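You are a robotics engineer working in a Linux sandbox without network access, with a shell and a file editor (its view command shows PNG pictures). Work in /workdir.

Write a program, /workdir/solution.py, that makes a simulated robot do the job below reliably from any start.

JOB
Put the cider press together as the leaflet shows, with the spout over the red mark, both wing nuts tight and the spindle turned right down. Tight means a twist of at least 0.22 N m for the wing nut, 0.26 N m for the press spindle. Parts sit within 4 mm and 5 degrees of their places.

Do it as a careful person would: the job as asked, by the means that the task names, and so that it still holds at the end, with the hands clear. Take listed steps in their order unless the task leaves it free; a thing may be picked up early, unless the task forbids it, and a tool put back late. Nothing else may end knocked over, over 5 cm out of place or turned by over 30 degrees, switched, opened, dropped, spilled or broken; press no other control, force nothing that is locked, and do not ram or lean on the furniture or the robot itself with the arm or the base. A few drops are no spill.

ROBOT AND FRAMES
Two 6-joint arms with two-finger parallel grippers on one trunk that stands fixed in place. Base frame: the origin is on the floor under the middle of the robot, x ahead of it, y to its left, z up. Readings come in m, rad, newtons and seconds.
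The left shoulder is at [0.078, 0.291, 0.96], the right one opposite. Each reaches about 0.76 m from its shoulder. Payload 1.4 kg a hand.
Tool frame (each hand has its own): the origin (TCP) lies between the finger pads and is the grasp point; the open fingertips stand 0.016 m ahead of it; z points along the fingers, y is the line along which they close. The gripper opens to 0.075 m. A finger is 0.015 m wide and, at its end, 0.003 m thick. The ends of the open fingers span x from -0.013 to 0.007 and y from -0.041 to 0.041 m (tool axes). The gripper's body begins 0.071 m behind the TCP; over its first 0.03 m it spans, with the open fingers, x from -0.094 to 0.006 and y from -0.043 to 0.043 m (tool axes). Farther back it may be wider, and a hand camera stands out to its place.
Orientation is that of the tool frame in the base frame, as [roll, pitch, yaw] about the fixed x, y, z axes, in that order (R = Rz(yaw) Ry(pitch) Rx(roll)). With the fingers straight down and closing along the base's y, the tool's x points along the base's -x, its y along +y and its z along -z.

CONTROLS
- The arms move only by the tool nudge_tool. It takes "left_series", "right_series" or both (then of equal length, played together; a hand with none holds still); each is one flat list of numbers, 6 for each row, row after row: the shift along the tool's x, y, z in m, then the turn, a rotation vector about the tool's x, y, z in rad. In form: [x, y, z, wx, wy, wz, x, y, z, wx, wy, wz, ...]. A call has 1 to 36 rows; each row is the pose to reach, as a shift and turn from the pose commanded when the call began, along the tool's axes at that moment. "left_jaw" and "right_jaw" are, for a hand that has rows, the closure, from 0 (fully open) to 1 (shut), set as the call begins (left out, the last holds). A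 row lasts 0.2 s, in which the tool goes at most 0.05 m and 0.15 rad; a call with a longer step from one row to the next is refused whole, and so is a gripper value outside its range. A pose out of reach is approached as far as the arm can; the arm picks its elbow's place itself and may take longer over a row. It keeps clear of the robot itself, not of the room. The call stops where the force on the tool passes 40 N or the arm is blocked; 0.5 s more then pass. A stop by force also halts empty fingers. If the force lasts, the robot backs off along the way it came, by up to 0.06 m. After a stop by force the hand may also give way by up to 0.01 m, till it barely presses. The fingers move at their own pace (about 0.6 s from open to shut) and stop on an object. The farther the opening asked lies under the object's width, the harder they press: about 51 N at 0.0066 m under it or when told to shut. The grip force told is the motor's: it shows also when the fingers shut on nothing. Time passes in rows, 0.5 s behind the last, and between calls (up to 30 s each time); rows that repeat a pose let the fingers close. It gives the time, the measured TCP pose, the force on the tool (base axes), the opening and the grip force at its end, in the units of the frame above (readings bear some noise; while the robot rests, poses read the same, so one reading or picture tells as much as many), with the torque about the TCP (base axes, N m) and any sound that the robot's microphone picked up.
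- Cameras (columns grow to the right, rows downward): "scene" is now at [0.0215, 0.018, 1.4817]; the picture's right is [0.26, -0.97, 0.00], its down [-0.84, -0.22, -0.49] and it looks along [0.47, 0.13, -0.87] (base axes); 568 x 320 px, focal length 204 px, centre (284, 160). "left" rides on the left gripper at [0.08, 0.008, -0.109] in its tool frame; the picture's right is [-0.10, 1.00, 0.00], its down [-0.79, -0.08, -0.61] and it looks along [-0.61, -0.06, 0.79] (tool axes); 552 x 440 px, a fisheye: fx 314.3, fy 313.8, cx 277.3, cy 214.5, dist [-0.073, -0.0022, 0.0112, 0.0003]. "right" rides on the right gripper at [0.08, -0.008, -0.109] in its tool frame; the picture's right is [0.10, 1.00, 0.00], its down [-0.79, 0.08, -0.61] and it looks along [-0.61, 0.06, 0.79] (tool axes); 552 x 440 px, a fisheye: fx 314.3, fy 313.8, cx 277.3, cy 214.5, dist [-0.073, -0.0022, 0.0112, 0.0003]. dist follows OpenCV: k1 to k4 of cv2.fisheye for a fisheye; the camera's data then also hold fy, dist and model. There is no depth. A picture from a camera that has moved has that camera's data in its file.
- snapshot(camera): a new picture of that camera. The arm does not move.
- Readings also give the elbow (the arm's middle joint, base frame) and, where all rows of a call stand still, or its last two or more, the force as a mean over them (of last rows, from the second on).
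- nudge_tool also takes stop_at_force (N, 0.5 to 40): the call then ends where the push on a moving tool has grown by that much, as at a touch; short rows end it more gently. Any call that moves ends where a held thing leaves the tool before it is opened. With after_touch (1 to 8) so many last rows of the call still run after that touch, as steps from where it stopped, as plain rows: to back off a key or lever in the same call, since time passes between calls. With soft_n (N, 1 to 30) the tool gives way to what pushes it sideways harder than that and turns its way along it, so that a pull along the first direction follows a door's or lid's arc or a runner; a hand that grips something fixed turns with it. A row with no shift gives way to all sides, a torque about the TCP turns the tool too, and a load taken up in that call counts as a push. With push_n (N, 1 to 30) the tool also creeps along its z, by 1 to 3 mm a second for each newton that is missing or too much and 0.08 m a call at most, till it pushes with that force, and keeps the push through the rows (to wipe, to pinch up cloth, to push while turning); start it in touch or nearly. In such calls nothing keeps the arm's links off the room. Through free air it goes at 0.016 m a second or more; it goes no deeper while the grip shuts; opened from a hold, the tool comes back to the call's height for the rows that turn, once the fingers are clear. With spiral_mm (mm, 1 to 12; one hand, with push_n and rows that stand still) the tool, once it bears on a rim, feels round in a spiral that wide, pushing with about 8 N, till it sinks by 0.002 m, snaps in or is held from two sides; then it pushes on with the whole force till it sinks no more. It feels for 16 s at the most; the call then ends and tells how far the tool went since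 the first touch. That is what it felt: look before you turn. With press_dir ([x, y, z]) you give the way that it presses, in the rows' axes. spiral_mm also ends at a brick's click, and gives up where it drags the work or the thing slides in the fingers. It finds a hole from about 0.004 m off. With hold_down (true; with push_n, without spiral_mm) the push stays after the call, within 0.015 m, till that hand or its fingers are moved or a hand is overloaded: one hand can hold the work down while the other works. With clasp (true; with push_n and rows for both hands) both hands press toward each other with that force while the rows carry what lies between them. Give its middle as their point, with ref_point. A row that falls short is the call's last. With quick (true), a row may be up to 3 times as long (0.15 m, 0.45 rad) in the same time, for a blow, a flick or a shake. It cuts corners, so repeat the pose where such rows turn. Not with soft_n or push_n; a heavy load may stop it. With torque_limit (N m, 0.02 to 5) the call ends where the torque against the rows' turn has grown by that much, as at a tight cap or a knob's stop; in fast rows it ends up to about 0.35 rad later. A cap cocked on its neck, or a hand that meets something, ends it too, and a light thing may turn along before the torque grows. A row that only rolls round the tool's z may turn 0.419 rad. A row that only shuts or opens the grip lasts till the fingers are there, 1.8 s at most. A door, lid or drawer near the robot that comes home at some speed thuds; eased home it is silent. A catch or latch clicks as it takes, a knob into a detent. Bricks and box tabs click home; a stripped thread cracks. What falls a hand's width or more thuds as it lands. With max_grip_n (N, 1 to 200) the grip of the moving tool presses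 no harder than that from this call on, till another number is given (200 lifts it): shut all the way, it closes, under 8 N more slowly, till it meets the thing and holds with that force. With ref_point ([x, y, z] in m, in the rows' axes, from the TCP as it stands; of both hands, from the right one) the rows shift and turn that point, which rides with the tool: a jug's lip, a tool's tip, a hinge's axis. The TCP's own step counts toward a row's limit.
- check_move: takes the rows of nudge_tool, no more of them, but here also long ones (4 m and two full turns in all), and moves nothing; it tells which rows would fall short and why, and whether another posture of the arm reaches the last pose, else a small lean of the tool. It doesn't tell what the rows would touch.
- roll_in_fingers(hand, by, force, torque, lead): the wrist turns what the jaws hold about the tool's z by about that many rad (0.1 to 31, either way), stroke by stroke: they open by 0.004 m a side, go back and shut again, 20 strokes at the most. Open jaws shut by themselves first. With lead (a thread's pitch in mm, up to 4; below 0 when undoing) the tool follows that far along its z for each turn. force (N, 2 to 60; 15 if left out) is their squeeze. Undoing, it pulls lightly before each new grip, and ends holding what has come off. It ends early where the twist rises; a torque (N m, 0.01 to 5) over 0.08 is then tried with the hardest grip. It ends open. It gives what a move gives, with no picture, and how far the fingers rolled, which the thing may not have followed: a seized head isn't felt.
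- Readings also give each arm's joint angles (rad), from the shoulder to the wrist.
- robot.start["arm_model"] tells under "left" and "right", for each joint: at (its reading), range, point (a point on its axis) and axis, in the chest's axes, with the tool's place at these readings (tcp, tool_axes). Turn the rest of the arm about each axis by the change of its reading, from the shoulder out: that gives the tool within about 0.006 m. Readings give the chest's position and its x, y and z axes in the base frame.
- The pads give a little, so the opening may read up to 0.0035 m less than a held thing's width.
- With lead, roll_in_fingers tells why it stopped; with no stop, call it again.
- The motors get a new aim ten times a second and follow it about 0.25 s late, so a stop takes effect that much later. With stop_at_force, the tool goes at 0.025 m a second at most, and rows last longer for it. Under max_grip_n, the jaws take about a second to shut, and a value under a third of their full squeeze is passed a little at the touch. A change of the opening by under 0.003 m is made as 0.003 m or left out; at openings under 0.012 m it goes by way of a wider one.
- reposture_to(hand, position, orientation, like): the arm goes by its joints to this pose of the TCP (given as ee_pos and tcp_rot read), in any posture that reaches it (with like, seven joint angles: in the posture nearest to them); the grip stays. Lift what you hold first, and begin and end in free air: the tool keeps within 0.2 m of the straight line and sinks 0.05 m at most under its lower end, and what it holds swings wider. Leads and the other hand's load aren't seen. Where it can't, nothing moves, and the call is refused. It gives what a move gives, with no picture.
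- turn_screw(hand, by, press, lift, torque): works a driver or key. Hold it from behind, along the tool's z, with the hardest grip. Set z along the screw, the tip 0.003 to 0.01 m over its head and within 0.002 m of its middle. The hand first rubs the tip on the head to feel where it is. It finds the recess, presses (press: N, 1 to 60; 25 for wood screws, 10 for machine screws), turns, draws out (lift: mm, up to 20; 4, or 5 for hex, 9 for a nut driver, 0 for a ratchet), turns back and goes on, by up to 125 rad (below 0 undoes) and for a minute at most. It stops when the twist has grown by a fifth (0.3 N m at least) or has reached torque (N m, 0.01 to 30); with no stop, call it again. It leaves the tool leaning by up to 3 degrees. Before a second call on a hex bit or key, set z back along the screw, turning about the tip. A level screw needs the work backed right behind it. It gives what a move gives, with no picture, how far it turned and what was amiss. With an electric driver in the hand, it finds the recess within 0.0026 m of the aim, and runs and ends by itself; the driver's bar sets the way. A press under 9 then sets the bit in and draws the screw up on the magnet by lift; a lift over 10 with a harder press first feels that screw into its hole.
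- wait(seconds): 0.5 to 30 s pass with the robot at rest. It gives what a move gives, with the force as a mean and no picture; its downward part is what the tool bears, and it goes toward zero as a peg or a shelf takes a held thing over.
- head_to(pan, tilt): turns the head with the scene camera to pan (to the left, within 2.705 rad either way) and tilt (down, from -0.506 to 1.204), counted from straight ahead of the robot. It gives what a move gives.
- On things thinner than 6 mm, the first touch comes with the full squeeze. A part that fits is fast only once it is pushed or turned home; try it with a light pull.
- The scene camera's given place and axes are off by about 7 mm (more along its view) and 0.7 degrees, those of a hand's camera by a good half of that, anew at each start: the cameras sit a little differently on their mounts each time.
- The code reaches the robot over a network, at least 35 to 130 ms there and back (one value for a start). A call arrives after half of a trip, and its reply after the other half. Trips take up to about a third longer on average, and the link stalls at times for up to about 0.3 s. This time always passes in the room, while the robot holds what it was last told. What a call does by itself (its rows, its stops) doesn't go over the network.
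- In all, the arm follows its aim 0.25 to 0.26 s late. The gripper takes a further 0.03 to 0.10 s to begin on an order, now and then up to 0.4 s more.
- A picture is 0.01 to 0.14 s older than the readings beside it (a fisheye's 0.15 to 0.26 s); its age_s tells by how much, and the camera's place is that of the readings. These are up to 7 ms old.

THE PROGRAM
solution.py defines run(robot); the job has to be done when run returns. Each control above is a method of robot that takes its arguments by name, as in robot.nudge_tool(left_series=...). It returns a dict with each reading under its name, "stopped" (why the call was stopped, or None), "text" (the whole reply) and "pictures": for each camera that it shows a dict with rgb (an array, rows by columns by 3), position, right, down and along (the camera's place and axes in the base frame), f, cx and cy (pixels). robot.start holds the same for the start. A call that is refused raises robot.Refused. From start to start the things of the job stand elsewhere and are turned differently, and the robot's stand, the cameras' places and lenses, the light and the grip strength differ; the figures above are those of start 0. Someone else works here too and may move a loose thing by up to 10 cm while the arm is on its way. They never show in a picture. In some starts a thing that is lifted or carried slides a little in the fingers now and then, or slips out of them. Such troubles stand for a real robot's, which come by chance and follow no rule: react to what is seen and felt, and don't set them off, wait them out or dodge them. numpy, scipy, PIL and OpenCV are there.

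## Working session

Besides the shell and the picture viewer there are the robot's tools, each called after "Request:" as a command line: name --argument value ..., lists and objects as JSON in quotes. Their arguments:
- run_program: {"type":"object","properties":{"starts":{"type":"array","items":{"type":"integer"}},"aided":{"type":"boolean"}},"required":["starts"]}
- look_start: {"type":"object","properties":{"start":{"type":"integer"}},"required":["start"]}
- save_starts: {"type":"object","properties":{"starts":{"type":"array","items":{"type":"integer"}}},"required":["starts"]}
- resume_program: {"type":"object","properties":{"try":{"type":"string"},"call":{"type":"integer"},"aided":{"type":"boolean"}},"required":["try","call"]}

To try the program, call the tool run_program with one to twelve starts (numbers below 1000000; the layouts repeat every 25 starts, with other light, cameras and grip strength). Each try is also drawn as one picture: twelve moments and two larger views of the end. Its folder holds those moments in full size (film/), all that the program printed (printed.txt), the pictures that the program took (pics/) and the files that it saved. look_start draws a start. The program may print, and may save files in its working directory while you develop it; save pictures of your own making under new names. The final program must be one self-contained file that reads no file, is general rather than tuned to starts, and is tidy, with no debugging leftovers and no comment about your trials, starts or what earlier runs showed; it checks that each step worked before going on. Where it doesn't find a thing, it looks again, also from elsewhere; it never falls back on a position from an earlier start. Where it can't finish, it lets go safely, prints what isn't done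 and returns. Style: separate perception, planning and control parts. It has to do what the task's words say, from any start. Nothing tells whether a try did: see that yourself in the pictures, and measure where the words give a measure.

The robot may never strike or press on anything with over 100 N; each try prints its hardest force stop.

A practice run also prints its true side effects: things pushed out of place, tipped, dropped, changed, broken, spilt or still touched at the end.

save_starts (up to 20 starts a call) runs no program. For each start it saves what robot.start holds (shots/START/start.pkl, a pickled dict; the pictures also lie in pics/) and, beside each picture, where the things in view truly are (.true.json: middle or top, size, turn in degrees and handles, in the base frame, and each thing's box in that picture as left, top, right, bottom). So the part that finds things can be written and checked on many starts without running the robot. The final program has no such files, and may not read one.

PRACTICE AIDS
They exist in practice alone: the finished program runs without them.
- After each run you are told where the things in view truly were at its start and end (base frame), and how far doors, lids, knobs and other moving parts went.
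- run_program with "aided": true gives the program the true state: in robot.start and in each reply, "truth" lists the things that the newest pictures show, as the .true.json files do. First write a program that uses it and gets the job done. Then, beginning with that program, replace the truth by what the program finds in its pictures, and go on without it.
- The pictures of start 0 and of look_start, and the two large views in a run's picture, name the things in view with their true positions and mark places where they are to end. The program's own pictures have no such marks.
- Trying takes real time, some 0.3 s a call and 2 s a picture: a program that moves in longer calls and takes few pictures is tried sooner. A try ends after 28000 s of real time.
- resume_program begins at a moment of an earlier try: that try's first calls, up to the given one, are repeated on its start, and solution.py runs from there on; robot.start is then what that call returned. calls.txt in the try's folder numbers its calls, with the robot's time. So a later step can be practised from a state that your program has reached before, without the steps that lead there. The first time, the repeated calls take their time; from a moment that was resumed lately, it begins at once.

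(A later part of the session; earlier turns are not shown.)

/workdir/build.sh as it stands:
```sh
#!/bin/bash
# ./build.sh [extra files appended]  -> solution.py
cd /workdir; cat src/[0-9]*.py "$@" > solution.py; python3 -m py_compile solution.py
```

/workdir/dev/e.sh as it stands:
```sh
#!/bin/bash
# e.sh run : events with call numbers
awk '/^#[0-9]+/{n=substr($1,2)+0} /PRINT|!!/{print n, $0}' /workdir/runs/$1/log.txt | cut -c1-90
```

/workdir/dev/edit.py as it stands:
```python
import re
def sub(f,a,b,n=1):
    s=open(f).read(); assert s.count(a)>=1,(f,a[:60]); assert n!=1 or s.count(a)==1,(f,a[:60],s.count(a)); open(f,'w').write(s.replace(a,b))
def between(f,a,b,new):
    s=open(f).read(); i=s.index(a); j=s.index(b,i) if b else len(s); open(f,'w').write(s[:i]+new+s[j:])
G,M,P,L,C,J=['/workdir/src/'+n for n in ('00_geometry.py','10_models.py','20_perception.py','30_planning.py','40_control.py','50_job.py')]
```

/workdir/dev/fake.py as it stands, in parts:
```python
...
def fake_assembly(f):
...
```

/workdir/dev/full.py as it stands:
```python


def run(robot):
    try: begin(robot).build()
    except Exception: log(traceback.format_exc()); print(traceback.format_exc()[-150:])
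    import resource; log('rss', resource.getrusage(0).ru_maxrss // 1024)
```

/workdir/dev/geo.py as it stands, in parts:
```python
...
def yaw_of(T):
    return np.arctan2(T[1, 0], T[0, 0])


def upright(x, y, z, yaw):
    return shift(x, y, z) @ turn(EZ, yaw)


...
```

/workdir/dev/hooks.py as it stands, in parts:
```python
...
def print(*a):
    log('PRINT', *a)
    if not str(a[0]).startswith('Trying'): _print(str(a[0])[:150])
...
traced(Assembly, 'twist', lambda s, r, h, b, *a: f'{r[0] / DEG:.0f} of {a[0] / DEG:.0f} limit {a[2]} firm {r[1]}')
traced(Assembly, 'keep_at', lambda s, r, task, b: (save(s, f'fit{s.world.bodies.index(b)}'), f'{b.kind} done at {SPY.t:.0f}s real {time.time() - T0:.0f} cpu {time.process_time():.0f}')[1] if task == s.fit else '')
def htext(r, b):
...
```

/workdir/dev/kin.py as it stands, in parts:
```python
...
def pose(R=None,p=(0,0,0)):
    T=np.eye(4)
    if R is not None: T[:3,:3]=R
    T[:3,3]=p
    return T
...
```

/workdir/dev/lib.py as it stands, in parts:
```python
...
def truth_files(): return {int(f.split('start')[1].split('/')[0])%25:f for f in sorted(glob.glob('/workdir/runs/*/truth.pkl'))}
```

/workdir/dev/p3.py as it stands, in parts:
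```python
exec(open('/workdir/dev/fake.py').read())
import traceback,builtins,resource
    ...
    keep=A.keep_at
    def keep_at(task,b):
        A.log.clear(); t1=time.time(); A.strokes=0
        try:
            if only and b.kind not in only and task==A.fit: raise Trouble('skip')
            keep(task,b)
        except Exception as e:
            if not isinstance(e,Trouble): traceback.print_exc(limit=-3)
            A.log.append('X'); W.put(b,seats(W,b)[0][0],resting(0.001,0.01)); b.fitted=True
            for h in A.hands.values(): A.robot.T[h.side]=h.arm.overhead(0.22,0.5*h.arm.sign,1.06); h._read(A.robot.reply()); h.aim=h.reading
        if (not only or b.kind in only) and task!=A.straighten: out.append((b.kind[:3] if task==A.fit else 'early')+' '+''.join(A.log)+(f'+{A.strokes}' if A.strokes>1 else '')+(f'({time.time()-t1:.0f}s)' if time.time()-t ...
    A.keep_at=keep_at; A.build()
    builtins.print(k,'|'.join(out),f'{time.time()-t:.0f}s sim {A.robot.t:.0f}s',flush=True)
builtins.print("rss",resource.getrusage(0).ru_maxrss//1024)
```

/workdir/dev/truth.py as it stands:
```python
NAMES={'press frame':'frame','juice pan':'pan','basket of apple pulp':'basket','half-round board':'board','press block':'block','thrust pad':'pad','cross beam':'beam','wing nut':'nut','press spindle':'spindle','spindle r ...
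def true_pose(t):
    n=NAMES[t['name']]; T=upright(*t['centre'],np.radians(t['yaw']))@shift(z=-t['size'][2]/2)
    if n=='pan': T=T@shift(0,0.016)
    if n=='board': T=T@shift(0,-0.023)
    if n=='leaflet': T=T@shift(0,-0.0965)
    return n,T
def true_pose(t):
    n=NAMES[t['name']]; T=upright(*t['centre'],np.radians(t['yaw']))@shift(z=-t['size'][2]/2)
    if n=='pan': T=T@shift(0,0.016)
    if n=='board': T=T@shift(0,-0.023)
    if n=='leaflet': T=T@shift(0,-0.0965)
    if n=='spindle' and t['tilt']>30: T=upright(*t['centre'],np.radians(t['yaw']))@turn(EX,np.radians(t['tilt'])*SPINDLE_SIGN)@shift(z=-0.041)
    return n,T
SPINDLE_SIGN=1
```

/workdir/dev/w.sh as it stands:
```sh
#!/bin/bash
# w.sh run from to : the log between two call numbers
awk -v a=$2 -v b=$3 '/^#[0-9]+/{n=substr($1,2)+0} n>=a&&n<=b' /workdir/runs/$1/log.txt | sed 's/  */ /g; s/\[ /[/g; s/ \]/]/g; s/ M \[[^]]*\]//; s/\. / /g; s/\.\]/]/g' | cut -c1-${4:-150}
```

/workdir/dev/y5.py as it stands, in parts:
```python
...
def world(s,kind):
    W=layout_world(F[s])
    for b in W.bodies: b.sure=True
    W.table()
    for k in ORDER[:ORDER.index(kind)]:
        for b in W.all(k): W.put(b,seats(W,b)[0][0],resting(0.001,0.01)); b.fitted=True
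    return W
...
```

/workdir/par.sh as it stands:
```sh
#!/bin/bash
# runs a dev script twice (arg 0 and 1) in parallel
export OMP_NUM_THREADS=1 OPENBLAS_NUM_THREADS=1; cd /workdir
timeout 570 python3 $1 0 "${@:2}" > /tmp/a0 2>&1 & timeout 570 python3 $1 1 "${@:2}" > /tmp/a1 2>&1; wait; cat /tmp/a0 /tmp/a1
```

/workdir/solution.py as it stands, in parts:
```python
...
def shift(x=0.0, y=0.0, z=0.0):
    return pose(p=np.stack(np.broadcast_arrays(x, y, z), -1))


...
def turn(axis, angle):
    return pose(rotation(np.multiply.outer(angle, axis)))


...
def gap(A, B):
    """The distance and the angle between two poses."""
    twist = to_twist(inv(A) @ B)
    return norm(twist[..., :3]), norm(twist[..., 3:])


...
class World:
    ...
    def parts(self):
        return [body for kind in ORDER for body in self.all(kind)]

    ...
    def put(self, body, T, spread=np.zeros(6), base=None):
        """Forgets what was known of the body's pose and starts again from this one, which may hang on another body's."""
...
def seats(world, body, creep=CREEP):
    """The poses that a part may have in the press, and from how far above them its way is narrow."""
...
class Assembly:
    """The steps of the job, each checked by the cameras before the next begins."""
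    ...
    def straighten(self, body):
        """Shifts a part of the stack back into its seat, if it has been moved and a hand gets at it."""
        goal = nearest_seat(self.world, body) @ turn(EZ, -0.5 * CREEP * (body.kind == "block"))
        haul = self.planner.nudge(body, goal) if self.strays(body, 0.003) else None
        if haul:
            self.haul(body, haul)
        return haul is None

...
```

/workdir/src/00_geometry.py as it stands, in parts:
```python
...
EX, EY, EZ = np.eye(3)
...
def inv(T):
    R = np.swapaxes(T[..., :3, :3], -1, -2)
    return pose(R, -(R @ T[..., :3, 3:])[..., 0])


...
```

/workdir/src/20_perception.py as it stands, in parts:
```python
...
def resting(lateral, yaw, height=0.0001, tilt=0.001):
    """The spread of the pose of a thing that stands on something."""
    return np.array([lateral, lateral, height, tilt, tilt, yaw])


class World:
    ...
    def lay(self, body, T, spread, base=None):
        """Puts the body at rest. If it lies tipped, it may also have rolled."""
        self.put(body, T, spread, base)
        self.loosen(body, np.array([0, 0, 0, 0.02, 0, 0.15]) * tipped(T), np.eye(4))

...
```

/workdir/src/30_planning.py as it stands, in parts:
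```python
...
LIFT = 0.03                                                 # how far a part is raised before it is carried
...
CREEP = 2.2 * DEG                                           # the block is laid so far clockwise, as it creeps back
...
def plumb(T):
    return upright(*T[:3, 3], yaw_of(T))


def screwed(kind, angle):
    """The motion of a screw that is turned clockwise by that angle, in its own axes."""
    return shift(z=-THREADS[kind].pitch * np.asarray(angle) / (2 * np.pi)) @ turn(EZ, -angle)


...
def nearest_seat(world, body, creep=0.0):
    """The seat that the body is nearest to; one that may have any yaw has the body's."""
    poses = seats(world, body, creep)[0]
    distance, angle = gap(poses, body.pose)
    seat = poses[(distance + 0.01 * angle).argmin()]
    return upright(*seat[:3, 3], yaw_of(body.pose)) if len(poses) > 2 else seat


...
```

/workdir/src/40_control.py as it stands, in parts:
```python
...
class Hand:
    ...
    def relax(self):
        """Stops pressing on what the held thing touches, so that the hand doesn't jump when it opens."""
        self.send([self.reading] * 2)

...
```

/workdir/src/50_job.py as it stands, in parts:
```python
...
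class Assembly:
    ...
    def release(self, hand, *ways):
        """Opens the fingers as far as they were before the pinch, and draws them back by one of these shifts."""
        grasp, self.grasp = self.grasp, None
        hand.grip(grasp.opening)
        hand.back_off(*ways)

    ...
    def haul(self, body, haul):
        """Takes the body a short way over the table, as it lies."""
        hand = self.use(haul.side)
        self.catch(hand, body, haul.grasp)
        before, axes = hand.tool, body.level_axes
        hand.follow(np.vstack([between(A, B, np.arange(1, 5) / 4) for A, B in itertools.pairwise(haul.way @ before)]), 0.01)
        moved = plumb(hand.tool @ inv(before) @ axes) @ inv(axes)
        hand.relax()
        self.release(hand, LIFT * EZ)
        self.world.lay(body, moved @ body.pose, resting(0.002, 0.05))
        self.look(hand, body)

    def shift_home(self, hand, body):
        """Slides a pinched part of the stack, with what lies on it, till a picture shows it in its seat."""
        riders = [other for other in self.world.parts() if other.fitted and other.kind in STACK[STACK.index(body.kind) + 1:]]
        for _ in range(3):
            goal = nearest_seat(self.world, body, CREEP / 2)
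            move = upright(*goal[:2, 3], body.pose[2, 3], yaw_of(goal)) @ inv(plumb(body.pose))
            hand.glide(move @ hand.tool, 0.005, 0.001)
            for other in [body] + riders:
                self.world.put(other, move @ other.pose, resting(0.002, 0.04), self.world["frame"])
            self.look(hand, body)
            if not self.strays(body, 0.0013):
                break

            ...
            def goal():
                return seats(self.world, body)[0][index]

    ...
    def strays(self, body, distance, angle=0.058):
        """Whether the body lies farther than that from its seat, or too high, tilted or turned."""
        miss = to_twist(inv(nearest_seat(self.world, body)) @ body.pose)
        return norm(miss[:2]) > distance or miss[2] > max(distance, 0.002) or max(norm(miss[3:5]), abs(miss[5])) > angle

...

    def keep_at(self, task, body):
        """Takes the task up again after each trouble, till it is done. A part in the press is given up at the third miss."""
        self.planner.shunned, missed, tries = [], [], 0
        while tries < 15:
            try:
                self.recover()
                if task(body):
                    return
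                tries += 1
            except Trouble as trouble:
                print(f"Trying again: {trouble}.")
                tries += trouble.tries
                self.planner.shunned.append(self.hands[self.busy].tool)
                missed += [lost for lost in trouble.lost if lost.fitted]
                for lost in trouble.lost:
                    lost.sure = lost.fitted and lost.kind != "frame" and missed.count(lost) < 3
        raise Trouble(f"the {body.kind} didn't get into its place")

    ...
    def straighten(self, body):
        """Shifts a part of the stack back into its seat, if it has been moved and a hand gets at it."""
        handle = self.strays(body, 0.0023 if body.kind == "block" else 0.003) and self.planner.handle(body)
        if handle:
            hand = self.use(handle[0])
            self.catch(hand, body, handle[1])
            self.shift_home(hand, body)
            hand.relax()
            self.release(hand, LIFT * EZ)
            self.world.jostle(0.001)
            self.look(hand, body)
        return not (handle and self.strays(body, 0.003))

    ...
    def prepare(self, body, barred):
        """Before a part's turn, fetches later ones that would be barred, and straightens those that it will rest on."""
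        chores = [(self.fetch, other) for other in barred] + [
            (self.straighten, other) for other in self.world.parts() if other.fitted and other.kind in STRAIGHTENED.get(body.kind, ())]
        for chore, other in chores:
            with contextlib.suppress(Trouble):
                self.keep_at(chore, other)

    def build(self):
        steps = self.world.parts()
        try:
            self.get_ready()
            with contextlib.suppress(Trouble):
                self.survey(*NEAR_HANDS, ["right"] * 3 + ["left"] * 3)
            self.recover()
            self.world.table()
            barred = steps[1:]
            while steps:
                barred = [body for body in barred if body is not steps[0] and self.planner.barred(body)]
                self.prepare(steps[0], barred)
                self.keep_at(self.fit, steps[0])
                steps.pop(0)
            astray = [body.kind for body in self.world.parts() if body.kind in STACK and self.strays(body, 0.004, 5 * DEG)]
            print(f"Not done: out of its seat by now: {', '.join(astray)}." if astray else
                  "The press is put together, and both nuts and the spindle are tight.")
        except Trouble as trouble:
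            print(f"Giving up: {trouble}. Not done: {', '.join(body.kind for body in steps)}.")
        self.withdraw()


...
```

```bash
cd /workdir && python - <<'E'
exec(open('dev/edit.py').read())
sub(J,'''        moved = plumb(hand.tool @ inv(before) @ axes) @ inv(axes)
        hand.relax()
        self.release(hand, LIFT * EZ)
        self.world.lay(body, moved @ body.pose, resting(0.002, 0.05))
''','''        move = level_move(axes, hand.tool @ inv(before) @ axes)
        hand.relax()
        self.release(hand, LIFT * EZ)
        self.world.lay(body, move @ body.pose, resting(0.002, 0.05))
''')
sub(J,'''            goal = nearest_seat(self.world, body, CREEP / 2)
            move = upright(*goal[:2, 3], body.pose[2, 3], yaw_of(goal)) @ inv(plumb(body.pose))
''','''            move = level_move(body.pose, nearest_seat(self.world, body, CREEP / 2))
''')
sub(L,'''def screwed(kind, angle):''','''def level_move(A, B):
    """The level shift and the turn about the vertical that lead from one pose toward another."""
    return upright(*B[:2, 3], A[2, 3], yaw_of(B)) @ inv(plumb(A))


def screwed(kind, angle):''')
sub(J,"handle = self.strays(body, 0.0023 if","handle = body.fitted and self.strays(body, 0.0023 if")
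sub(J,"def keep_at(self, task, body):","def keep_at(self, task, body, patience):")
sub(J,"while tries < 15:","while tries < patience:")
sub(J,"self.keep_at(chore, other)","self.keep_at(chore, other, 5)")
sub(J,"self.keep_at(self.fit, steps[0])","self.keep_at(self.fit, steps[0], 16)")
sub('dev/hooks.py',"lambda s, r, task, b: (save","lambda s, r, task, b, *a: (save")
sub('dev/p3.py',"def keep_at(task,b):","def keep_at(task,b,n):")
sub('dev/p3.py',"keep(task,b)","keep(task,b,n)")
E
./build.sh; (time ./par.sh dev/p3.py spindle beam) 2>&1 | cut -c1-170
```

```text
0 bea l0|spi l22 2s sim 54s
2 early Hlspw14c6.2_5/28 |early Hlspw14c1.8_12/-57 |bea l38|spi l18l26 13s sim 111s
4 bea l0|spi l30 2s sim 53s
6 bea l0|spi Hlspw26c0.9_7/11 l22 7s sim 70s
8 bea l8|spi l39 3s sim 55s
10 bea l22|spi Hrspw14c1.0^13/-59 r6l39 9s sim 112s
12 bea l22|spi r23l39 4s sim 84s
14 bea l0|spi l22 2s sim 55s
16 bea r30l15|spi r40l30 6s sim 110s
18 bea r38|spi Hlspw9c2.8_11/32 l26 9s sim 67s
20 bea l22|spi Hlspw9c2.4^3/-55 l32 12s sim 75s
22 bea l23|spi Hlspw9c2.9_5/49 l13l39 8s sim 94s
24 bea l0|spi Hlspw14c1.0^2/68 l39 8s sim 77s
rss 270
1 bea l8|spi Hrspw9c2.6^10/-2 l42 9s sim 81s
3 bea l0|spi Hlspw9c2.8_4/23 l40 8s sim 68s
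5 bea l30|spi Hlspw14c1.0^19/38 Hlspw14c1.0_6/55 l9(9s) 11s sim 90s
7 bea l15|spi Hlspw9c2.7^11/-64 l39 9s sim 80s
9 bea l8|spi Hrspw14c0.9^9/61 l26 9s sim 83s
11 early Hlspw9c2.9^1/-1 |early Hlspw9c3.0_2/7 |early Hlspw9c2.9^18/7 |bea l38|spi Hlspw9c2.4^4/54 l9l39 21s sim 141s
13 bea l8|spi r16 3s sim 49s
15 bea l22|spi Hlspw14c1.0^17/-39 l16 7s sim 82s
17 bea l22|spi r14l39 5s sim 79s
19 bea Hlbew32c2.0^11/32 l30|spi Hrspw9c2.9^14/26 l30 10s sim 92s
21 bea r45|spi Hlspw9c2.8_15/33 l32 9s sim 69s
23 bea l30|spi Hrspw9c2.4^15/8 l39 12s sim 87s
rss 231

real	1m53.474s
user	3m15.880s
sys	0m2.139s
```

```bash
cd /workdir && cat > dev/p7.py <<'E'
exec(open('/workdir/dev/fake.py').read())
F=truth_files()
for k in [0,3,13,19][int(sys.argv[1])::2]:
    A=fake_assembly(F[k]); W=A.world
    for b in W.parts()[:-1]:
        W.put(b,seats(W,b)[0][0],resting(0.001,0.01)); b.fitted=True
        if b.kind in('basket','board') or b is W.parts()[-2]:
            c=b if b.kind!='nut' else W['block']
            c.pose=c.pose@shift(0.003,0.002)@turn(EZ,0.05); t=time.time()
            r=A.straighten(c); print(k,c.kind,r,gap(c.pose,nearest_seat(W,c)),f'{time.time()-t:.0f}s')
E
./par.sh dev/p7.py
cat > dev/nudgy.py <<'E'


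_strays = Assembly.strays
Assembly.strays = lambda s, b, d, *a: _strays(s, b, 0.0016 if d == 0.0023 else d, *a)
E
./build.sh dev/hooks.py dev/nudgy.py dev/full.py && python -c "import ast;ast.parse(open('solution.py').read())"
```

```text
0 basket True (np.float64(1.1102230246251565e-16), np.float64(7.142927138734236e-17)) 3s
0 board True (np.float64(5.721958498152797e-17), np.float64(7.170294404729129e-17)) 3s
0 board True (np.float64(5.551115123125783e-17), np.float64(9.1543878755812e-18)) 3s
0 block True (np.float64(1.5700924586837752e-16), np.float64(0.01919862177193757)) 3s
13 basket True (np.float64(1.3877787807814457e-17), np.float64(1.1380714367095002e-17)) 3s
13 board True (np.float64(5.551115123125783e-17), np.float64(1.0958294356574402e-17)) 3s
13 board True (np.float64(0.0), np.float64(2.5947313239353586e-16)) 3s
13 block True (np.float64(1.3877787807814457e-17), np.float64(0.019198621771937645)) 4s
3 basket True (np.float64(1.1443916996305594e-16), np.float64(7.836956063377933e-17)) 3s
3 board True (np.float64(1.1102230246251565e-16), np.float64(7.893314734067942e-17)) 3s
3 board True (np.float64(5.551115123125783e-17), np.float64(4.849304356870946e-17)) 3s
3 block True (np.float64(5.551115123125783e-17), np.float64(0.01919862177193753)) 3s
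19 basket True (np.float64(0.0), np.float64(3.522095059119155e-17)) 3s
19 board True (np.float64(1.2719202621569003e-16), np.float64(1.177700952024508e-17)) 3s
19 board True (np.float64(5.551115123125783e-17), np.float64(2.9574356785616715e-16)) 3s
19 block True (np.float64(0.0), np.float64(0.019198621771937634)) 3s
```

Request:
run_program --starts '[155,160,161,165,167,172,173,151,170,166]' --aided true

```text
start 155: the program ran to its end; ended at 1892 s after 847 calls; force stops 0; side effects: none; picture: runs/030_start155/film.png
truly, at the start (base frame, m): press frame middle [0.4, 0.097, 0.844], turned -4.0 degrees; juice pan middle [0.39, 0.39, 0.752], turned -133.0 degrees; basket of apple pulp middle [0.645, 0.229, 0.785], turned -106.0 degrees; half-round board middle [0.603, -0.206, 0.756], turned 119.0 degrees; half-round board middle [0.505, -0.186, 0.756], turned -105.0 degrees; press block middle [0.316, -0.142, 0.751], turned -51.0 degrees; thrust pad middle [0.345, -0.052, 0.751], turned 50.0 degrees; cross beam middle [0.515, -0.077, 0.749], turned -2.0 degrees; wing nut middle [0.418, -0.215, 0.75], turned -144.0 degrees; wing nut middle [0.357, -0.288, 0.75], turned -158.0 degrees; press spindle middle [0.631, 0.084, 0.751], turned 63.0 degrees; spindle rest middle [0.599, 0.015, 0.757], turned -98.0 degrees
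truly, at the end (base frame, m): press frame middle [0.415, 0.122, 0.844], turned 9.0 degrees; juice pan middle [0.415, 0.106, 0.778], turned 9.0 degrees; basket of apple pulp middle [0.413, 0.122, 0.815], turned -127.0 degrees; half-round board middle [0.416, 0.098, 0.858], turned -172.0 degrees; half-round board middle [0.411, 0.146, 0.858], turned 7.0 degrees; press block middle [0.407, 0.121, 0.885], turned 7.0 degrees; thrust pad middle [0.406, 0.121, 0.901], turned 63.0 degrees; cross beam middle [0.416, 0.123, 0.931], turned 8.0 degrees; wing nut middle [0.315, 0.107, 0.95], turned -6.0 degrees; wing nut middle [0.516, 0.138, 0.95], turned -7.0 degrees; press spindle middle [0.553, 0.222, 0.764], turned 101.0 degrees
Giving up: the spindle didn't get into its place. Not done: spindle.

start 160: the program ran to its end; ended at 1755 s after 932 calls; force stops 0; side effects: none; picture: runs/030_start160/film.png
truly, at the start (base frame, m): press frame middle [0.455, 0.195, 0.844], turned -90.0 degrees; juice pan middle [0.419, 0.463, 0.752], turned 119.0 degrees; basket of apple pulp middle [0.663, 0.314, 0.785], turned -61.0 degrees; half-round board middle [0.319, -0.073, 0.756], turned -149.0 degrees; half-round board middle [0.308, 0.091, 0.756], turned -113.0 degrees; press block middle [0.471, -0.086, 0.751], turned -106.0 degrees; thrust pad middle [0.481, -0.268, 0.751], turned -72.0 degrees; cross beam middle [0.554, 0.033, 0.749], turned 177.0 degrees; wing nut middle [0.332, -0.24, 0.75], turned 76.0 degrees; wing nut middle [0.527, -0.161, 0.75], turned -57.0 degrees; press spindle middle [0.655, -0.05, 0.751], turned 97.0 degrees
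truly, at the end (base frame, m): press frame middle [0.455, 0.195, 0.844], turned -90.0 degrees; juice pan middle [0.44, 0.194, 0.778], turned -90.0 degrees; basket of apple pulp middle [0.456, 0.196, 0.815], turned -72.0 degrees; half-round board middle [0.432, 0.195, 0.858], turned 89.0 degrees; half-round board middle [0.48, 0.197, 0.858], turned -91.0 degrees; press block middle [0.456, 0.196, 0.885], turned -88.0 degrees; thrust pad middle [0.457, 0.195, 0.901], turned -21.0 degrees; cross beam middle [0.455, 0.196, 0.931], turned 90.0 degrees; wing nut middle [0.455, 0.093, 0.95], turned 30.0 degrees; wing nut middle [0.455, 0.297, 0.95], turned 30.0 degrees; press spindle middle [0.455, 0.196, 0.954], turned -34.0 degrees
The press is put together, and both nuts and the spindle are tight.

start 161: the program ran to its end; ended at 2185 s after 1035 calls; force stops 0; side effects: cider spindle on the floor; picture: runs/030_start161/film.png
truly, at the start (base frame, m): press frame middle [0.49, 0.092, 0.844], turned -93.0 degrees; juice pan middle [0.373, 0.41, 0.752], turned -19.0 degrees; basket of apple pulp middle [0.57, 0.326, 0.785], turned 12.0 degrees; half-round board middle [0.518, -0.335, 0.756], turned -172.0 degrees; half-round board middle [0.334, -0.079, 0.756], turned -67.0 degrees; press block middle [0.335, 0.033, 0.751], turned 99.0 degrees; thrust pad middle [0.346, -0.282, 0.751], turned 94.0 degrees; cross beam middle [0.526, -0.106, 0.749], turned 169.0 degrees; wing nut middle [0.507, -0.256, 0.75], turned 44.0 degrees; wing nut middle [0.67, -0.324, 0.75], turned -42.0 degrees; press spindle middle [0.685, 0.095, 0.751], turned 96.0 degrees
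truly, at the end (base frame, m): press frame middle [0.49, 0.092, 0.844], turned -93.0 degrees; juice pan middle [0.474, 0.093, 0.778], turned -93.0 degrees; basket of apple pulp middle [0.489, 0.092, 0.815], turned -38.0 degrees; half-round board middle [0.466, 0.091, 0.858], turned 88.0 degrees; half-round board middle [0.513, 0.091, 0.858], turned -93.0 degrees; press block middle [0.489, 0.095, 0.885], turned 88.0 degrees; thrust pad middle [0.488, 0.094, 0.901], turned 115.0 degrees; cross beam middle [0.489, 0.092, 0.931], turned 87.0 degrees; wing nut middle [0.485, -0.01, 0.95], turned 131.0 degrees; wing nut middle [0.496, 0.194, 0.95], turned -18.0 degrees
Giving up: the spindle didn't get into its place. Not done: spindle.

start 165: the program ran to its end; ended at 1652 s after 861 calls; force stops 0; side effects: none; picture: runs/030_start165/film.png
truly, at the start (base frame, m): press frame middle [0.465, 0.188, 0.844], turned -92.0 degrees; juice pan middle [0.36, 0.472, 0.752], turned 77.0 degrees; basket of apple pulp middle [0.557, 0.433, 0.785], turned -7.0 degrees; half-round board middle [0.324, -0.085, 0.756], turned 128.0 degrees; half-round board middle [0.449, -0.076, 0.756], turned -142.0 degrees; press block middle [0.554, -0.205, 0.751], turned -93.0 degrees; thrust pad middle [0.557, -0.095, 0.751], turned -169.0 degrees; cross beam middle [0.485, 0.017, 0.749], turned 0.0 degrees; wing nut middle [0.401, -0.228, 0.75], turned -25.0 degrees; wing nut middle [0.47, -0.211, 0.75], turned -114.0 degrees; press spindle middle [0.651, 0.274, 0.751], turned 56.0 degrees; spindle rest middle [0.608, 0.115, 0.757], turned -90.0 degrees
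truly, at the end (base frame, m): press frame middle [0.465, 0.188, 0.844], turned -92.0 degrees; juice pan middle [0.482, 0.189, 0.778], turned 88.0 degrees; basket of apple pulp middle [0.466, 0.189, 0.815], turned -54.0 degrees; half-round board middle [0.49, 0.189, 0.858], turned -92.0 degrees; half-round board middle [0.441, 0.19, 0.858], turned 86.0 degrees; press block middle [0.464, 0.188, 0.885], turned 90.0 degrees; thrust pad middle [0.466, 0.188, 0.901], turned -172.0 degrees; cross beam middle [0.464, 0.189, 0.931], turned -92.0 degrees; wing nut middle [0.469, 0.29, 0.95], turned -63.0 degrees; wing nut middle [0.461, 0.086, 0.95], turned -32.0 degrees; press spindle middle [0.464, 0.189, 0.954], turned -32.0 degrees
The press is put together, and both nuts and the spindle are tight.

start 167: the program ran to its end; ended at 1722 s after 912 calls; force stops 0; side effects: none; picture: runs/030_start167/film.png
truly, at the start (base frame, m): press frame middle [0.47, 0.136, 0.844], turned -91.0 degrees; juice pan middle [0.441, 0.454, 0.752], turned -139.0 degrees; basket of apple pulp middle [0.731, 0.381, 0.785], turned -85.0 degrees; half-round board middle [0.302, 0.08, 0.756], turned 83.0 degrees; half-round board middle [0.32, -0.118, 0.756], turned -178.0 degrees; press block middle [0.635, -0.207, 0.751], turned -63.0 degrees; thrust pad middle [0.608, -0.129, 0.751], turned 23.0 degrees; cross beam middle [0.485, -0.033, 0.749], turned 0.0 degrees; wing nut middle [0.522, -0.275, 0.75], turned 178.0 degrees; wing nut middle [0.343, -0.205, 0.75], turned -42.0 degrees; press spindle middle [0.445, -0.11, 0.751], turned 176.0 degrees; spindle rest middle [0.608, 0.065, 0.757], turned -90.0 degrees
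truly, at the end (base frame, m): press frame middle [0.47, 0.136, 0.844], turned -91.0 degrees; juice pan middle [0.454, 0.137, 0.778], turned -91.0 degrees; basket of apple pulp middle [0.471, 0.136, 0.815], turned -116.0 degrees; half-round board middle [0.495, 0.137, 0.858], turned -91.0 degrees; half-round board middle [0.446, 0.136, 0.858], turned 88.0 degrees; press block middle [0.471, 0.136, 0.885], turned -89.0 degrees; thrust pad middle [0.471, 0.136, 0.901], turned 46.0 degrees; cross beam middle [0.47, 0.137, 0.931], turned -91.0 degrees; wing nut middle [0.468, 0.034, 0.95], turned 164.0 degrees; wing nut middle [0.472, 0.238, 0.95], turned 100.0 degrees; press spindle middle [0.47, 0.137, 0.954], turned -49.0 degrees
The press is put together, and both nuts and the spindle are tight.

start 172: the program ran to its end; ended at 857 s after 289 calls; force stops 0; side effects: none; picture: runs/030_start172/film.png
truly, at the start (base frame, m): press frame middle [0.46, 0.16, 0.844], turned -91.0 degrees; juice pan middle [0.438, 0.423, 0.752], turned -82.0 degrees; basket of apple pulp middle [0.645, 0.261, 0.785], turned 30.0 degrees; half-round board middle [0.583, -0.309, 0.756], turned -56.0 degrees; half-round board middle [0.635, -0.163, 0.756], turned 1.0 degrees; press block middle [0.299, 0.034, 0.751], turned -67.0 degrees; thrust pad middle [0.336, -0.348, 0.751], turned -118.0 degrees; cross beam middle [0.471, -0.062, 0.749], turned 12.0 degrees; wing nut middle [0.374, -0.213, 0.75], turned -161.0 degrees; wing nut middle [0.379, -0.16, 0.75], turned -123.0 degrees; press spindle middle [0.641, 0.122, 0.751], turned 99.0 degrees; spindle rest middle [0.635, 0.067, 0.757], turned -79.0 degrees
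truly, at the end (base frame, m): press frame middle [0.46, 0.16, 0.844], turned -91.0 degrees; juice pan middle [0.446, 0.16, 0.778], turned -91.0 degrees; basket of apple pulp middle [0.589, 0.228, 0.8], turned 14.0 degrees; half-round board middle [0.583, -0.309, 0.756], turned -56.0 degrees; half-round board middle [0.635, -0.163, 0.756], turned 1.0 degrees; press block middle [0.299, 0.034, 0.751], turned -67.0 degrees; thrust pad middle [0.336, -0.348, 0.751], turned -118.0 degrees; cross beam middle [0.471, -0.062, 0.749], turned 12.0 degrees; wing nut middle [0.374, -0.213, 0.75], turned -161.0 degrees; wing nut middle [0.379, -0.16, 0.75], turned -123.0 degrees; press spindle middle [0.641, 0.122, 0.751], turned 99.0 degrees
Giving up: the basket didn't get into its place. Not done: basket, board, board, block, pad, beam, nut, nut, spindle.

start 173: the program ran to its end; ended at 1823 s after 984 calls; force stops 0; side effects: none; picture: runs/030_start173/film.png
truly, at the start (base frame, m): press frame middle [0.463, 0.13, 0.844], turned -93.0 degrees; juice pan middle [0.407, 0.439, 0.752], turned -127.0 degrees; basket of apple pulp middle [0.712, 0.209, 0.785], turned 134.0 degrees; half-round board middle [0.382, -0.114, 0.756], turned -3.0 degrees; half-round board middle [0.316, 0.242, 0.756], turned -114.0 degrees; press block middle [0.641, -0.26, 0.751], turned 169.0 degrees; thrust pad middle [0.405, -0.19, 0.751], turned 41.0 degrees; cross beam middle [0.409, -0.05, 0.749], turned 0.0 degrees; wing nut middle [0.571, -0.206, 0.75], turned -82.0 degrees; wing nut middle [0.541, -0.317, 0.75], turned 131.0 degrees; press spindle middle [0.624, -0.07, 0.751], turned -124.0 degrees; spindle rest middle [0.608, 0.065, 0.757],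 turned -90.0 degrees
truly, at the end (base frame, m): press frame middle [0.463, 0.13, 0.844], turned -93.0 degrees; juice pan middle [0.448, 0.131, 0.778], turned -93.0 degrees; basket of apple pulp middle [0.464, 0.13, 0.815], turned 109.0 degrees; half-round board middle [0.439, 0.131, 0.858], turned 87.0 degrees; half-round board middle [0.488, 0.13, 0.858], turned -92.0 degrees; press block middle [0.462, 0.13, 0.885], turned -90.0 degrees; thrust pad middle [0.463, 0.13, 0.901], turned 41.0 degrees; cross beam middle [0.464, 0.131, 0.931], turned -93.0 degrees; wing nut middle [0.458, 0.028, 0.95], turned -33.0 degrees; wing nut middle [0.468, 0.232, 0.95], turned 101.0 degrees; press spindle middle [0.464, 0.131, 0.954], turned -1.0 degrees
The press is put together, and both nuts and the spindle are tight.

start 151: the program ran to its end; ended at 1358 s after 653 calls; force stops 0; side effects: none; picture: runs/030_start151/film.png
truly, at the start (base frame, m): press frame middle [0.4, 0.233, 0.844], turned -88.0 degrees; juice pan middle [0.351, 0.551, 0.752], turned 26.0 degrees; basket of apple pulp middle [0.593, 0.341, 0.785], turned 11.0 degrees; half-round board middle [0.243, 0.014, 0.756], turned -16.0 degrees; half-round board middle [0.28, -0.145, 0.756], turned -128.0 degrees; press block middle [0.43, -0.074, 0.751], turned -56.0 degrees; thrust pad middle [0.459, -0.157, 0.751], turned 153.0 degrees; cross beam middle [0.44, 0.012, 0.749], turned 3.0 degrees; wing nut middle [0.283, -0.292, 0.75], turned -16.0 degrees; wing nut middle [0.521, -0.135, 0.75], turned -60.0 degrees; press spindle middle [0.639, -0.005, 0.752], turned -119.0 degrees
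truly, at the end (base frame, m): press frame middle [0.399, 0.233, 0.844], turned -88.0 degrees; juice pan middle [0.384, 0.232, 0.778], turned -88.0 degrees; basket of apple pulp middle [0.4, 0.232, 0.815], turned 24.0 degrees; half-round board middle [0.375, 0.232, 0.858], turned 91.0 degrees; half-round board middle [0.422, 0.235, 0.858], turned -89.0 degrees; press block middle [0.398, 0.233, 0.885], turned 94.0 degrees; thrust pad middle [0.398, 0.233, 0.901], turned 150.0 degrees; cross beam middle [0.399, 0.234, 0.931], turned 92.0 degrees; wing nut middle [0.396, 0.335, 0.95], turned 77.0 degrees; wing nut middle [0.403, 0.131, 0.95], turned -27.0 degrees; press spindle middle [0.399, 0.234, 0.954], turned -56.0 degrees
The press is put together, and both nuts and the spindle are tight.

start 170: the program ran to its end; ended at 1533 s after 764 calls; force stops 0; side effects: none; picture: runs/030_start170/film.png
truly, at the start (base frame, m): press frame middle [0.355, 0.245, 0.844], turned -90.0 degrees; juice pan middle [0.396, 0.541, 0.752], turned -30.0 degrees; basket of apple pulp middle [0.61, 0.366, 0.785], turned -35.0 degrees; half-round board middle [0.457, -0.047, 0.756], turned -44.0 degrees; half-round board middle [0.431, -0.162, 0.756], turned 103.0 degrees; press block middle [0.322, 0.02, 0.751], turned 35.0 degrees; thrust pad middle [0.281, -0.069, 0.751], turned -18.0 degrees; cross beam middle [0.211, 0.139, 0.749], turned 100.0 degrees; wing nut middle [0.19, -0.069, 0.75], turned 50.0 degrees; wing nut middle [0.339, -0.083, 0.75], turned -112.0 degrees; press spindle middle [0.513, 0.174, 0.751], turned -109.0 degrees; spindle rest middle [0.513, 0.108, 0.757], turned -105.0 degrees
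truly, at the end (base frame, m): press frame middle [0.355, 0.245, 0.844], turned -90.0 degrees; juice pan middle [0.342, 0.245, 0.778], turned -90.0 degrees; basket of apple pulp middle [0.355, 0.245, 0.815], turned -58.0 degrees; half-round board middle [0.379, 0.246, 0.858], turned -91.0 degrees; half-round board middle [0.331, 0.244, 0.858], turned 90.0 degrees; press block middle [0.355, 0.246, 0.885], turned 89.0 degrees; thrust pad middle [0.355, 0.245, 0.901], turned -12.0 degrees; cross beam middle [0.356, 0.245, 0.931], turned -90.0 degrees; wing nut middle [0.355, 0.347, 0.95], turned -90.0 degrees; wing nut middle [0.355, 0.143, 0.95], turned 149.0 degrees; press spindle middle [0.356, 0.245, 0.954], turned -62.0 degrees
The press is put together, and both nuts and the spindle are tight.

start 166: the program ran to its end; ended at 1589 s after 863 calls; force stops 0; side effects: none; picture: runs/030_start166/film.png
truly, at the start (base frame, m): press frame middle [0.455, 0.198, 0.844], turned -88.0 degrees; juice pan middle [0.431, 0.478, 0.752], turned -133.0 degrees; basket of apple pulp middle [0.7, 0.354, 0.785], turned 6.0 degrees; half-round board middle [0.321, -0.131, 0.756], turned 22.0 degrees; half-round board middle [0.35, -0.025, 0.756], turned 130.0 degrees; press block middle [0.442, -0.054, 0.751], turned -2.0 degrees; thrust pad middle [0.317, -0.201, 0.751], turned -95.0 degrees; cross beam middle [0.602, -0.116, 0.749], turned 74.0 degrees; wing nut middle [0.313, -0.311, 0.75], turned 38.0 degrees; wing nut middle [0.486, -0.197, 0.75], turned -72.0 degrees; press spindle middle [0.568, -0.003, 0.751], turned -103.0 degrees
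truly, at the end (base frame, m): press frame middle [0.455, 0.198, 0.844], turned -89.0 degrees; juice pan middle [0.44, 0.197, 0.778], turned -89.0 degrees; basket of apple pulp middle [0.454, 0.198, 0.815], turned -20.0 degrees; half-round board middle [0.429, 0.197, 0.858], turned 91.0 degrees; half-round board middle [0.478, 0.199, 0.858], turned -89.0 degrees; press block middle [0.456, 0.198, 0.885], turned 94.0 degrees; thrust pad middle [0.456, 0.197, 0.901], turned -85.0 degrees; cross beam middle [0.456, 0.198, 0.931], turned 91.0 degrees; wing nut middle [0.458, 0.096, 0.95], turned 150.0 degrees; wing nut middle [0.452, 0.3, 0.95], turned -89.0 degrees; press spindle middle [0.456, 0.198, 0.954], turned -33.0 degrees
The press is put together, and both nuts and the spindle are tight.
```

```bash
cd /workdir && cp -r src old/src_030
ls runs/030_start165 runs/030_start165/pics | head -20; for r in 155 161 165 172; do echo "== $r"; ./dev/e.sh 030_start$r | grep PRINT; done; ./dev/w.sh 030_start165 0 50 140 | grep -v "^#"
```

```text
runs/030_start165:
calls.txt
film
film.png
log.txt
ov
pics
printed.txt
solution.py
state

runs/030_start165/pics:
000_left.json
000_left.png
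000_right.json
000_right.png
000_scene.json
000_scene.png
003_left.json
003_left.png
== 155
600 PRINT Trying again: the spindle isn't where it should be.
630 PRINT Trying again: the spindle isn't where it should be.
683 PRINT Trying again: not found: spindle.
737 PRINT Trying again: not found: spindle.
790 PRINT Trying again: not found: spindle.
845 PRINT Trying again: not found: spindle.
845 PRINT Giving up: the spindle didn't get into its place. Not done: spindle.
== 161
115 PRINT Trying again: the fingers didn't get the spindle.
175 PRINT Trying again: the fingers didn't get the spindle.
191 PRINT Trying again: the fingers didn't get the spindle.
319 PRINT Trying again: the pad slipped out of the fingers.
622 PRINT Trying again: the nut isn't where it should be.
838 PRINT Trying again: the fingers didn't get the spindle.
869 PRINT Trying again: the spindle slipped out of the fingers.
926 PRINT Trying again: not found: spindle.
979 PRINT Trying again: not found: spindle.
1033 PRINT Trying again: not found: spindle.
1033 PRINT Giving up: the spindle didn't get into its place. Not done: spindle.
== 165
28 PRINT Trying again: the left hand met something.
860 PRINT The press is put together, and both nuts and the spindle are tight.
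== 172
76 PRINT Trying again: the basket slipped out of the fingers.
130 PRINT Trying again: not found: basket.
182 PRINT Trying again: not found: basket.
234 PRINT Trying again: not found: basket.
287 PRINT Trying again: not found: basket.
287 PRINT Giving up: the basket didn't get into its place. Not done: basket, board, board,
 see#11 pla0.79 0.0s
> search #11 scene fLpbbrbb.... [3 1 149] (7s)
 see#13 fra0.65 lea0.89 bas0.63 bea0.89 res0.85 boa0.81 boa0.68 0.3s
> search #13 right FLpBbRbB.s.. [32 13 110] (5s)
 see#15 fra0.66 lea0.61 bea0.84 res0.84 boa0.75 boa0.60 spi0.38 0.2s
> search #15 right FLpBBRBBbs.nn [32 -17 115] (3s)
 see#17 fra0.60 lea0.57 bea0.85 res0.79 boa0.71 boa0.74 blo0.84 nut0.62 nut0.70 0.1s
> search #17 right FLpBBRBBBspNN [42 -21 111] (2s)
 see#20 fra0.68 lea0.93 pan0.53 bas0.60 res0.84 spi0.46 0.3s
> search #20 left FLpBBRBBBSpNN [41 33 113] 
 see#22 lea0.94 bea0.96 boa0.70 boa0.80 blo0.84 pad0.71 nut0.50 nut0.52 0.3s
> search #22 left FLpBBRBBBSPNN [47 4 109] 
 see#24 fra0.69 lea0.85 pan0.67 bas0.56 spi0.50 0.2s
> search #24 left FLPBBRBBBSPNN [21 41 107] 
== saved survey24 call 24
> survey done at 67s real 126 cpu 22 
> transfer pan l w3 lean 8 final True 
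 see#26 pan0.55 bas0.58 0.6s
PRINT Trying again: the left hand met something.
> transfer pan l w3 lean 15 final True 
 see#32 pan0.54 bas0.65 0.5s
 see#35 pan0.49 bas0.60 0.9s
 see#39 pan*0.50(3.0mm,2.6) bas0.56 1.5s
 see#41 fra0.55 pan*0.50(1.8mm,0.3) spi0.71 0.6s
 see#45 fra0.51 pan*0.50(0.2mm,0.1) spi0.66 0.3s
 see#47 fra0.49 pan*0.50(0.3mm,0.1) spi0.68 0.2s
> line_up [0.5 0.6 37.2] yaw -0 tilt 0.2 
 see#49 fra0.50 pan*0.50(0.2mm,0.0) spi0.59 0.8s
> enters False [0.7 0.8 31.5] yaw -0 tilt 0.3 
 see#51 fra0.55 pan*0.50(0.6mm,0.1) spi0.77 0.5s
```

```bash
cd /workdir && wc -l src/*.py && ls runs | tail -15 && cat dev/w.sh dev/e.sh
```

```text
   227 src/00_geometry.py
   347 src/10_models.py
   611 src/20_perception.py
   511 src/30_planning.py
   129 src/40_control.py
   468 src/50_job.py
  2293 total
029_start163
029_start168
029_start169
029_start171
029_start174
030_start151
030_start155
030_start160
030_start161
030_start165
030_start166
030_start167
030_start170
030_start172
030_start173
#!/bin/bash
# w.sh run from to : the log between two call numbers
awk -v a=$2 -v b=$3 '/^#[0-9]+/{n=substr($1,2)+0} n>=a&&n<=b' /workdir/runs/$1/log.txt | sed 's/  */ /g; s/\[ /[/g; s/ \]/]/g; s/ M \[[^]]*\]//; s/\. / /g; s/\.\]/]/g' | cut -c1-${4:-150}
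#!/bin/bash
# e.sh run : events with call numbers
awk '/^#[0-9]+/{n=substr($1,2)+0} /PRINT|!!/{print n, $0}' /workdir/runs/$1/log.txt | cut -c1-90
```

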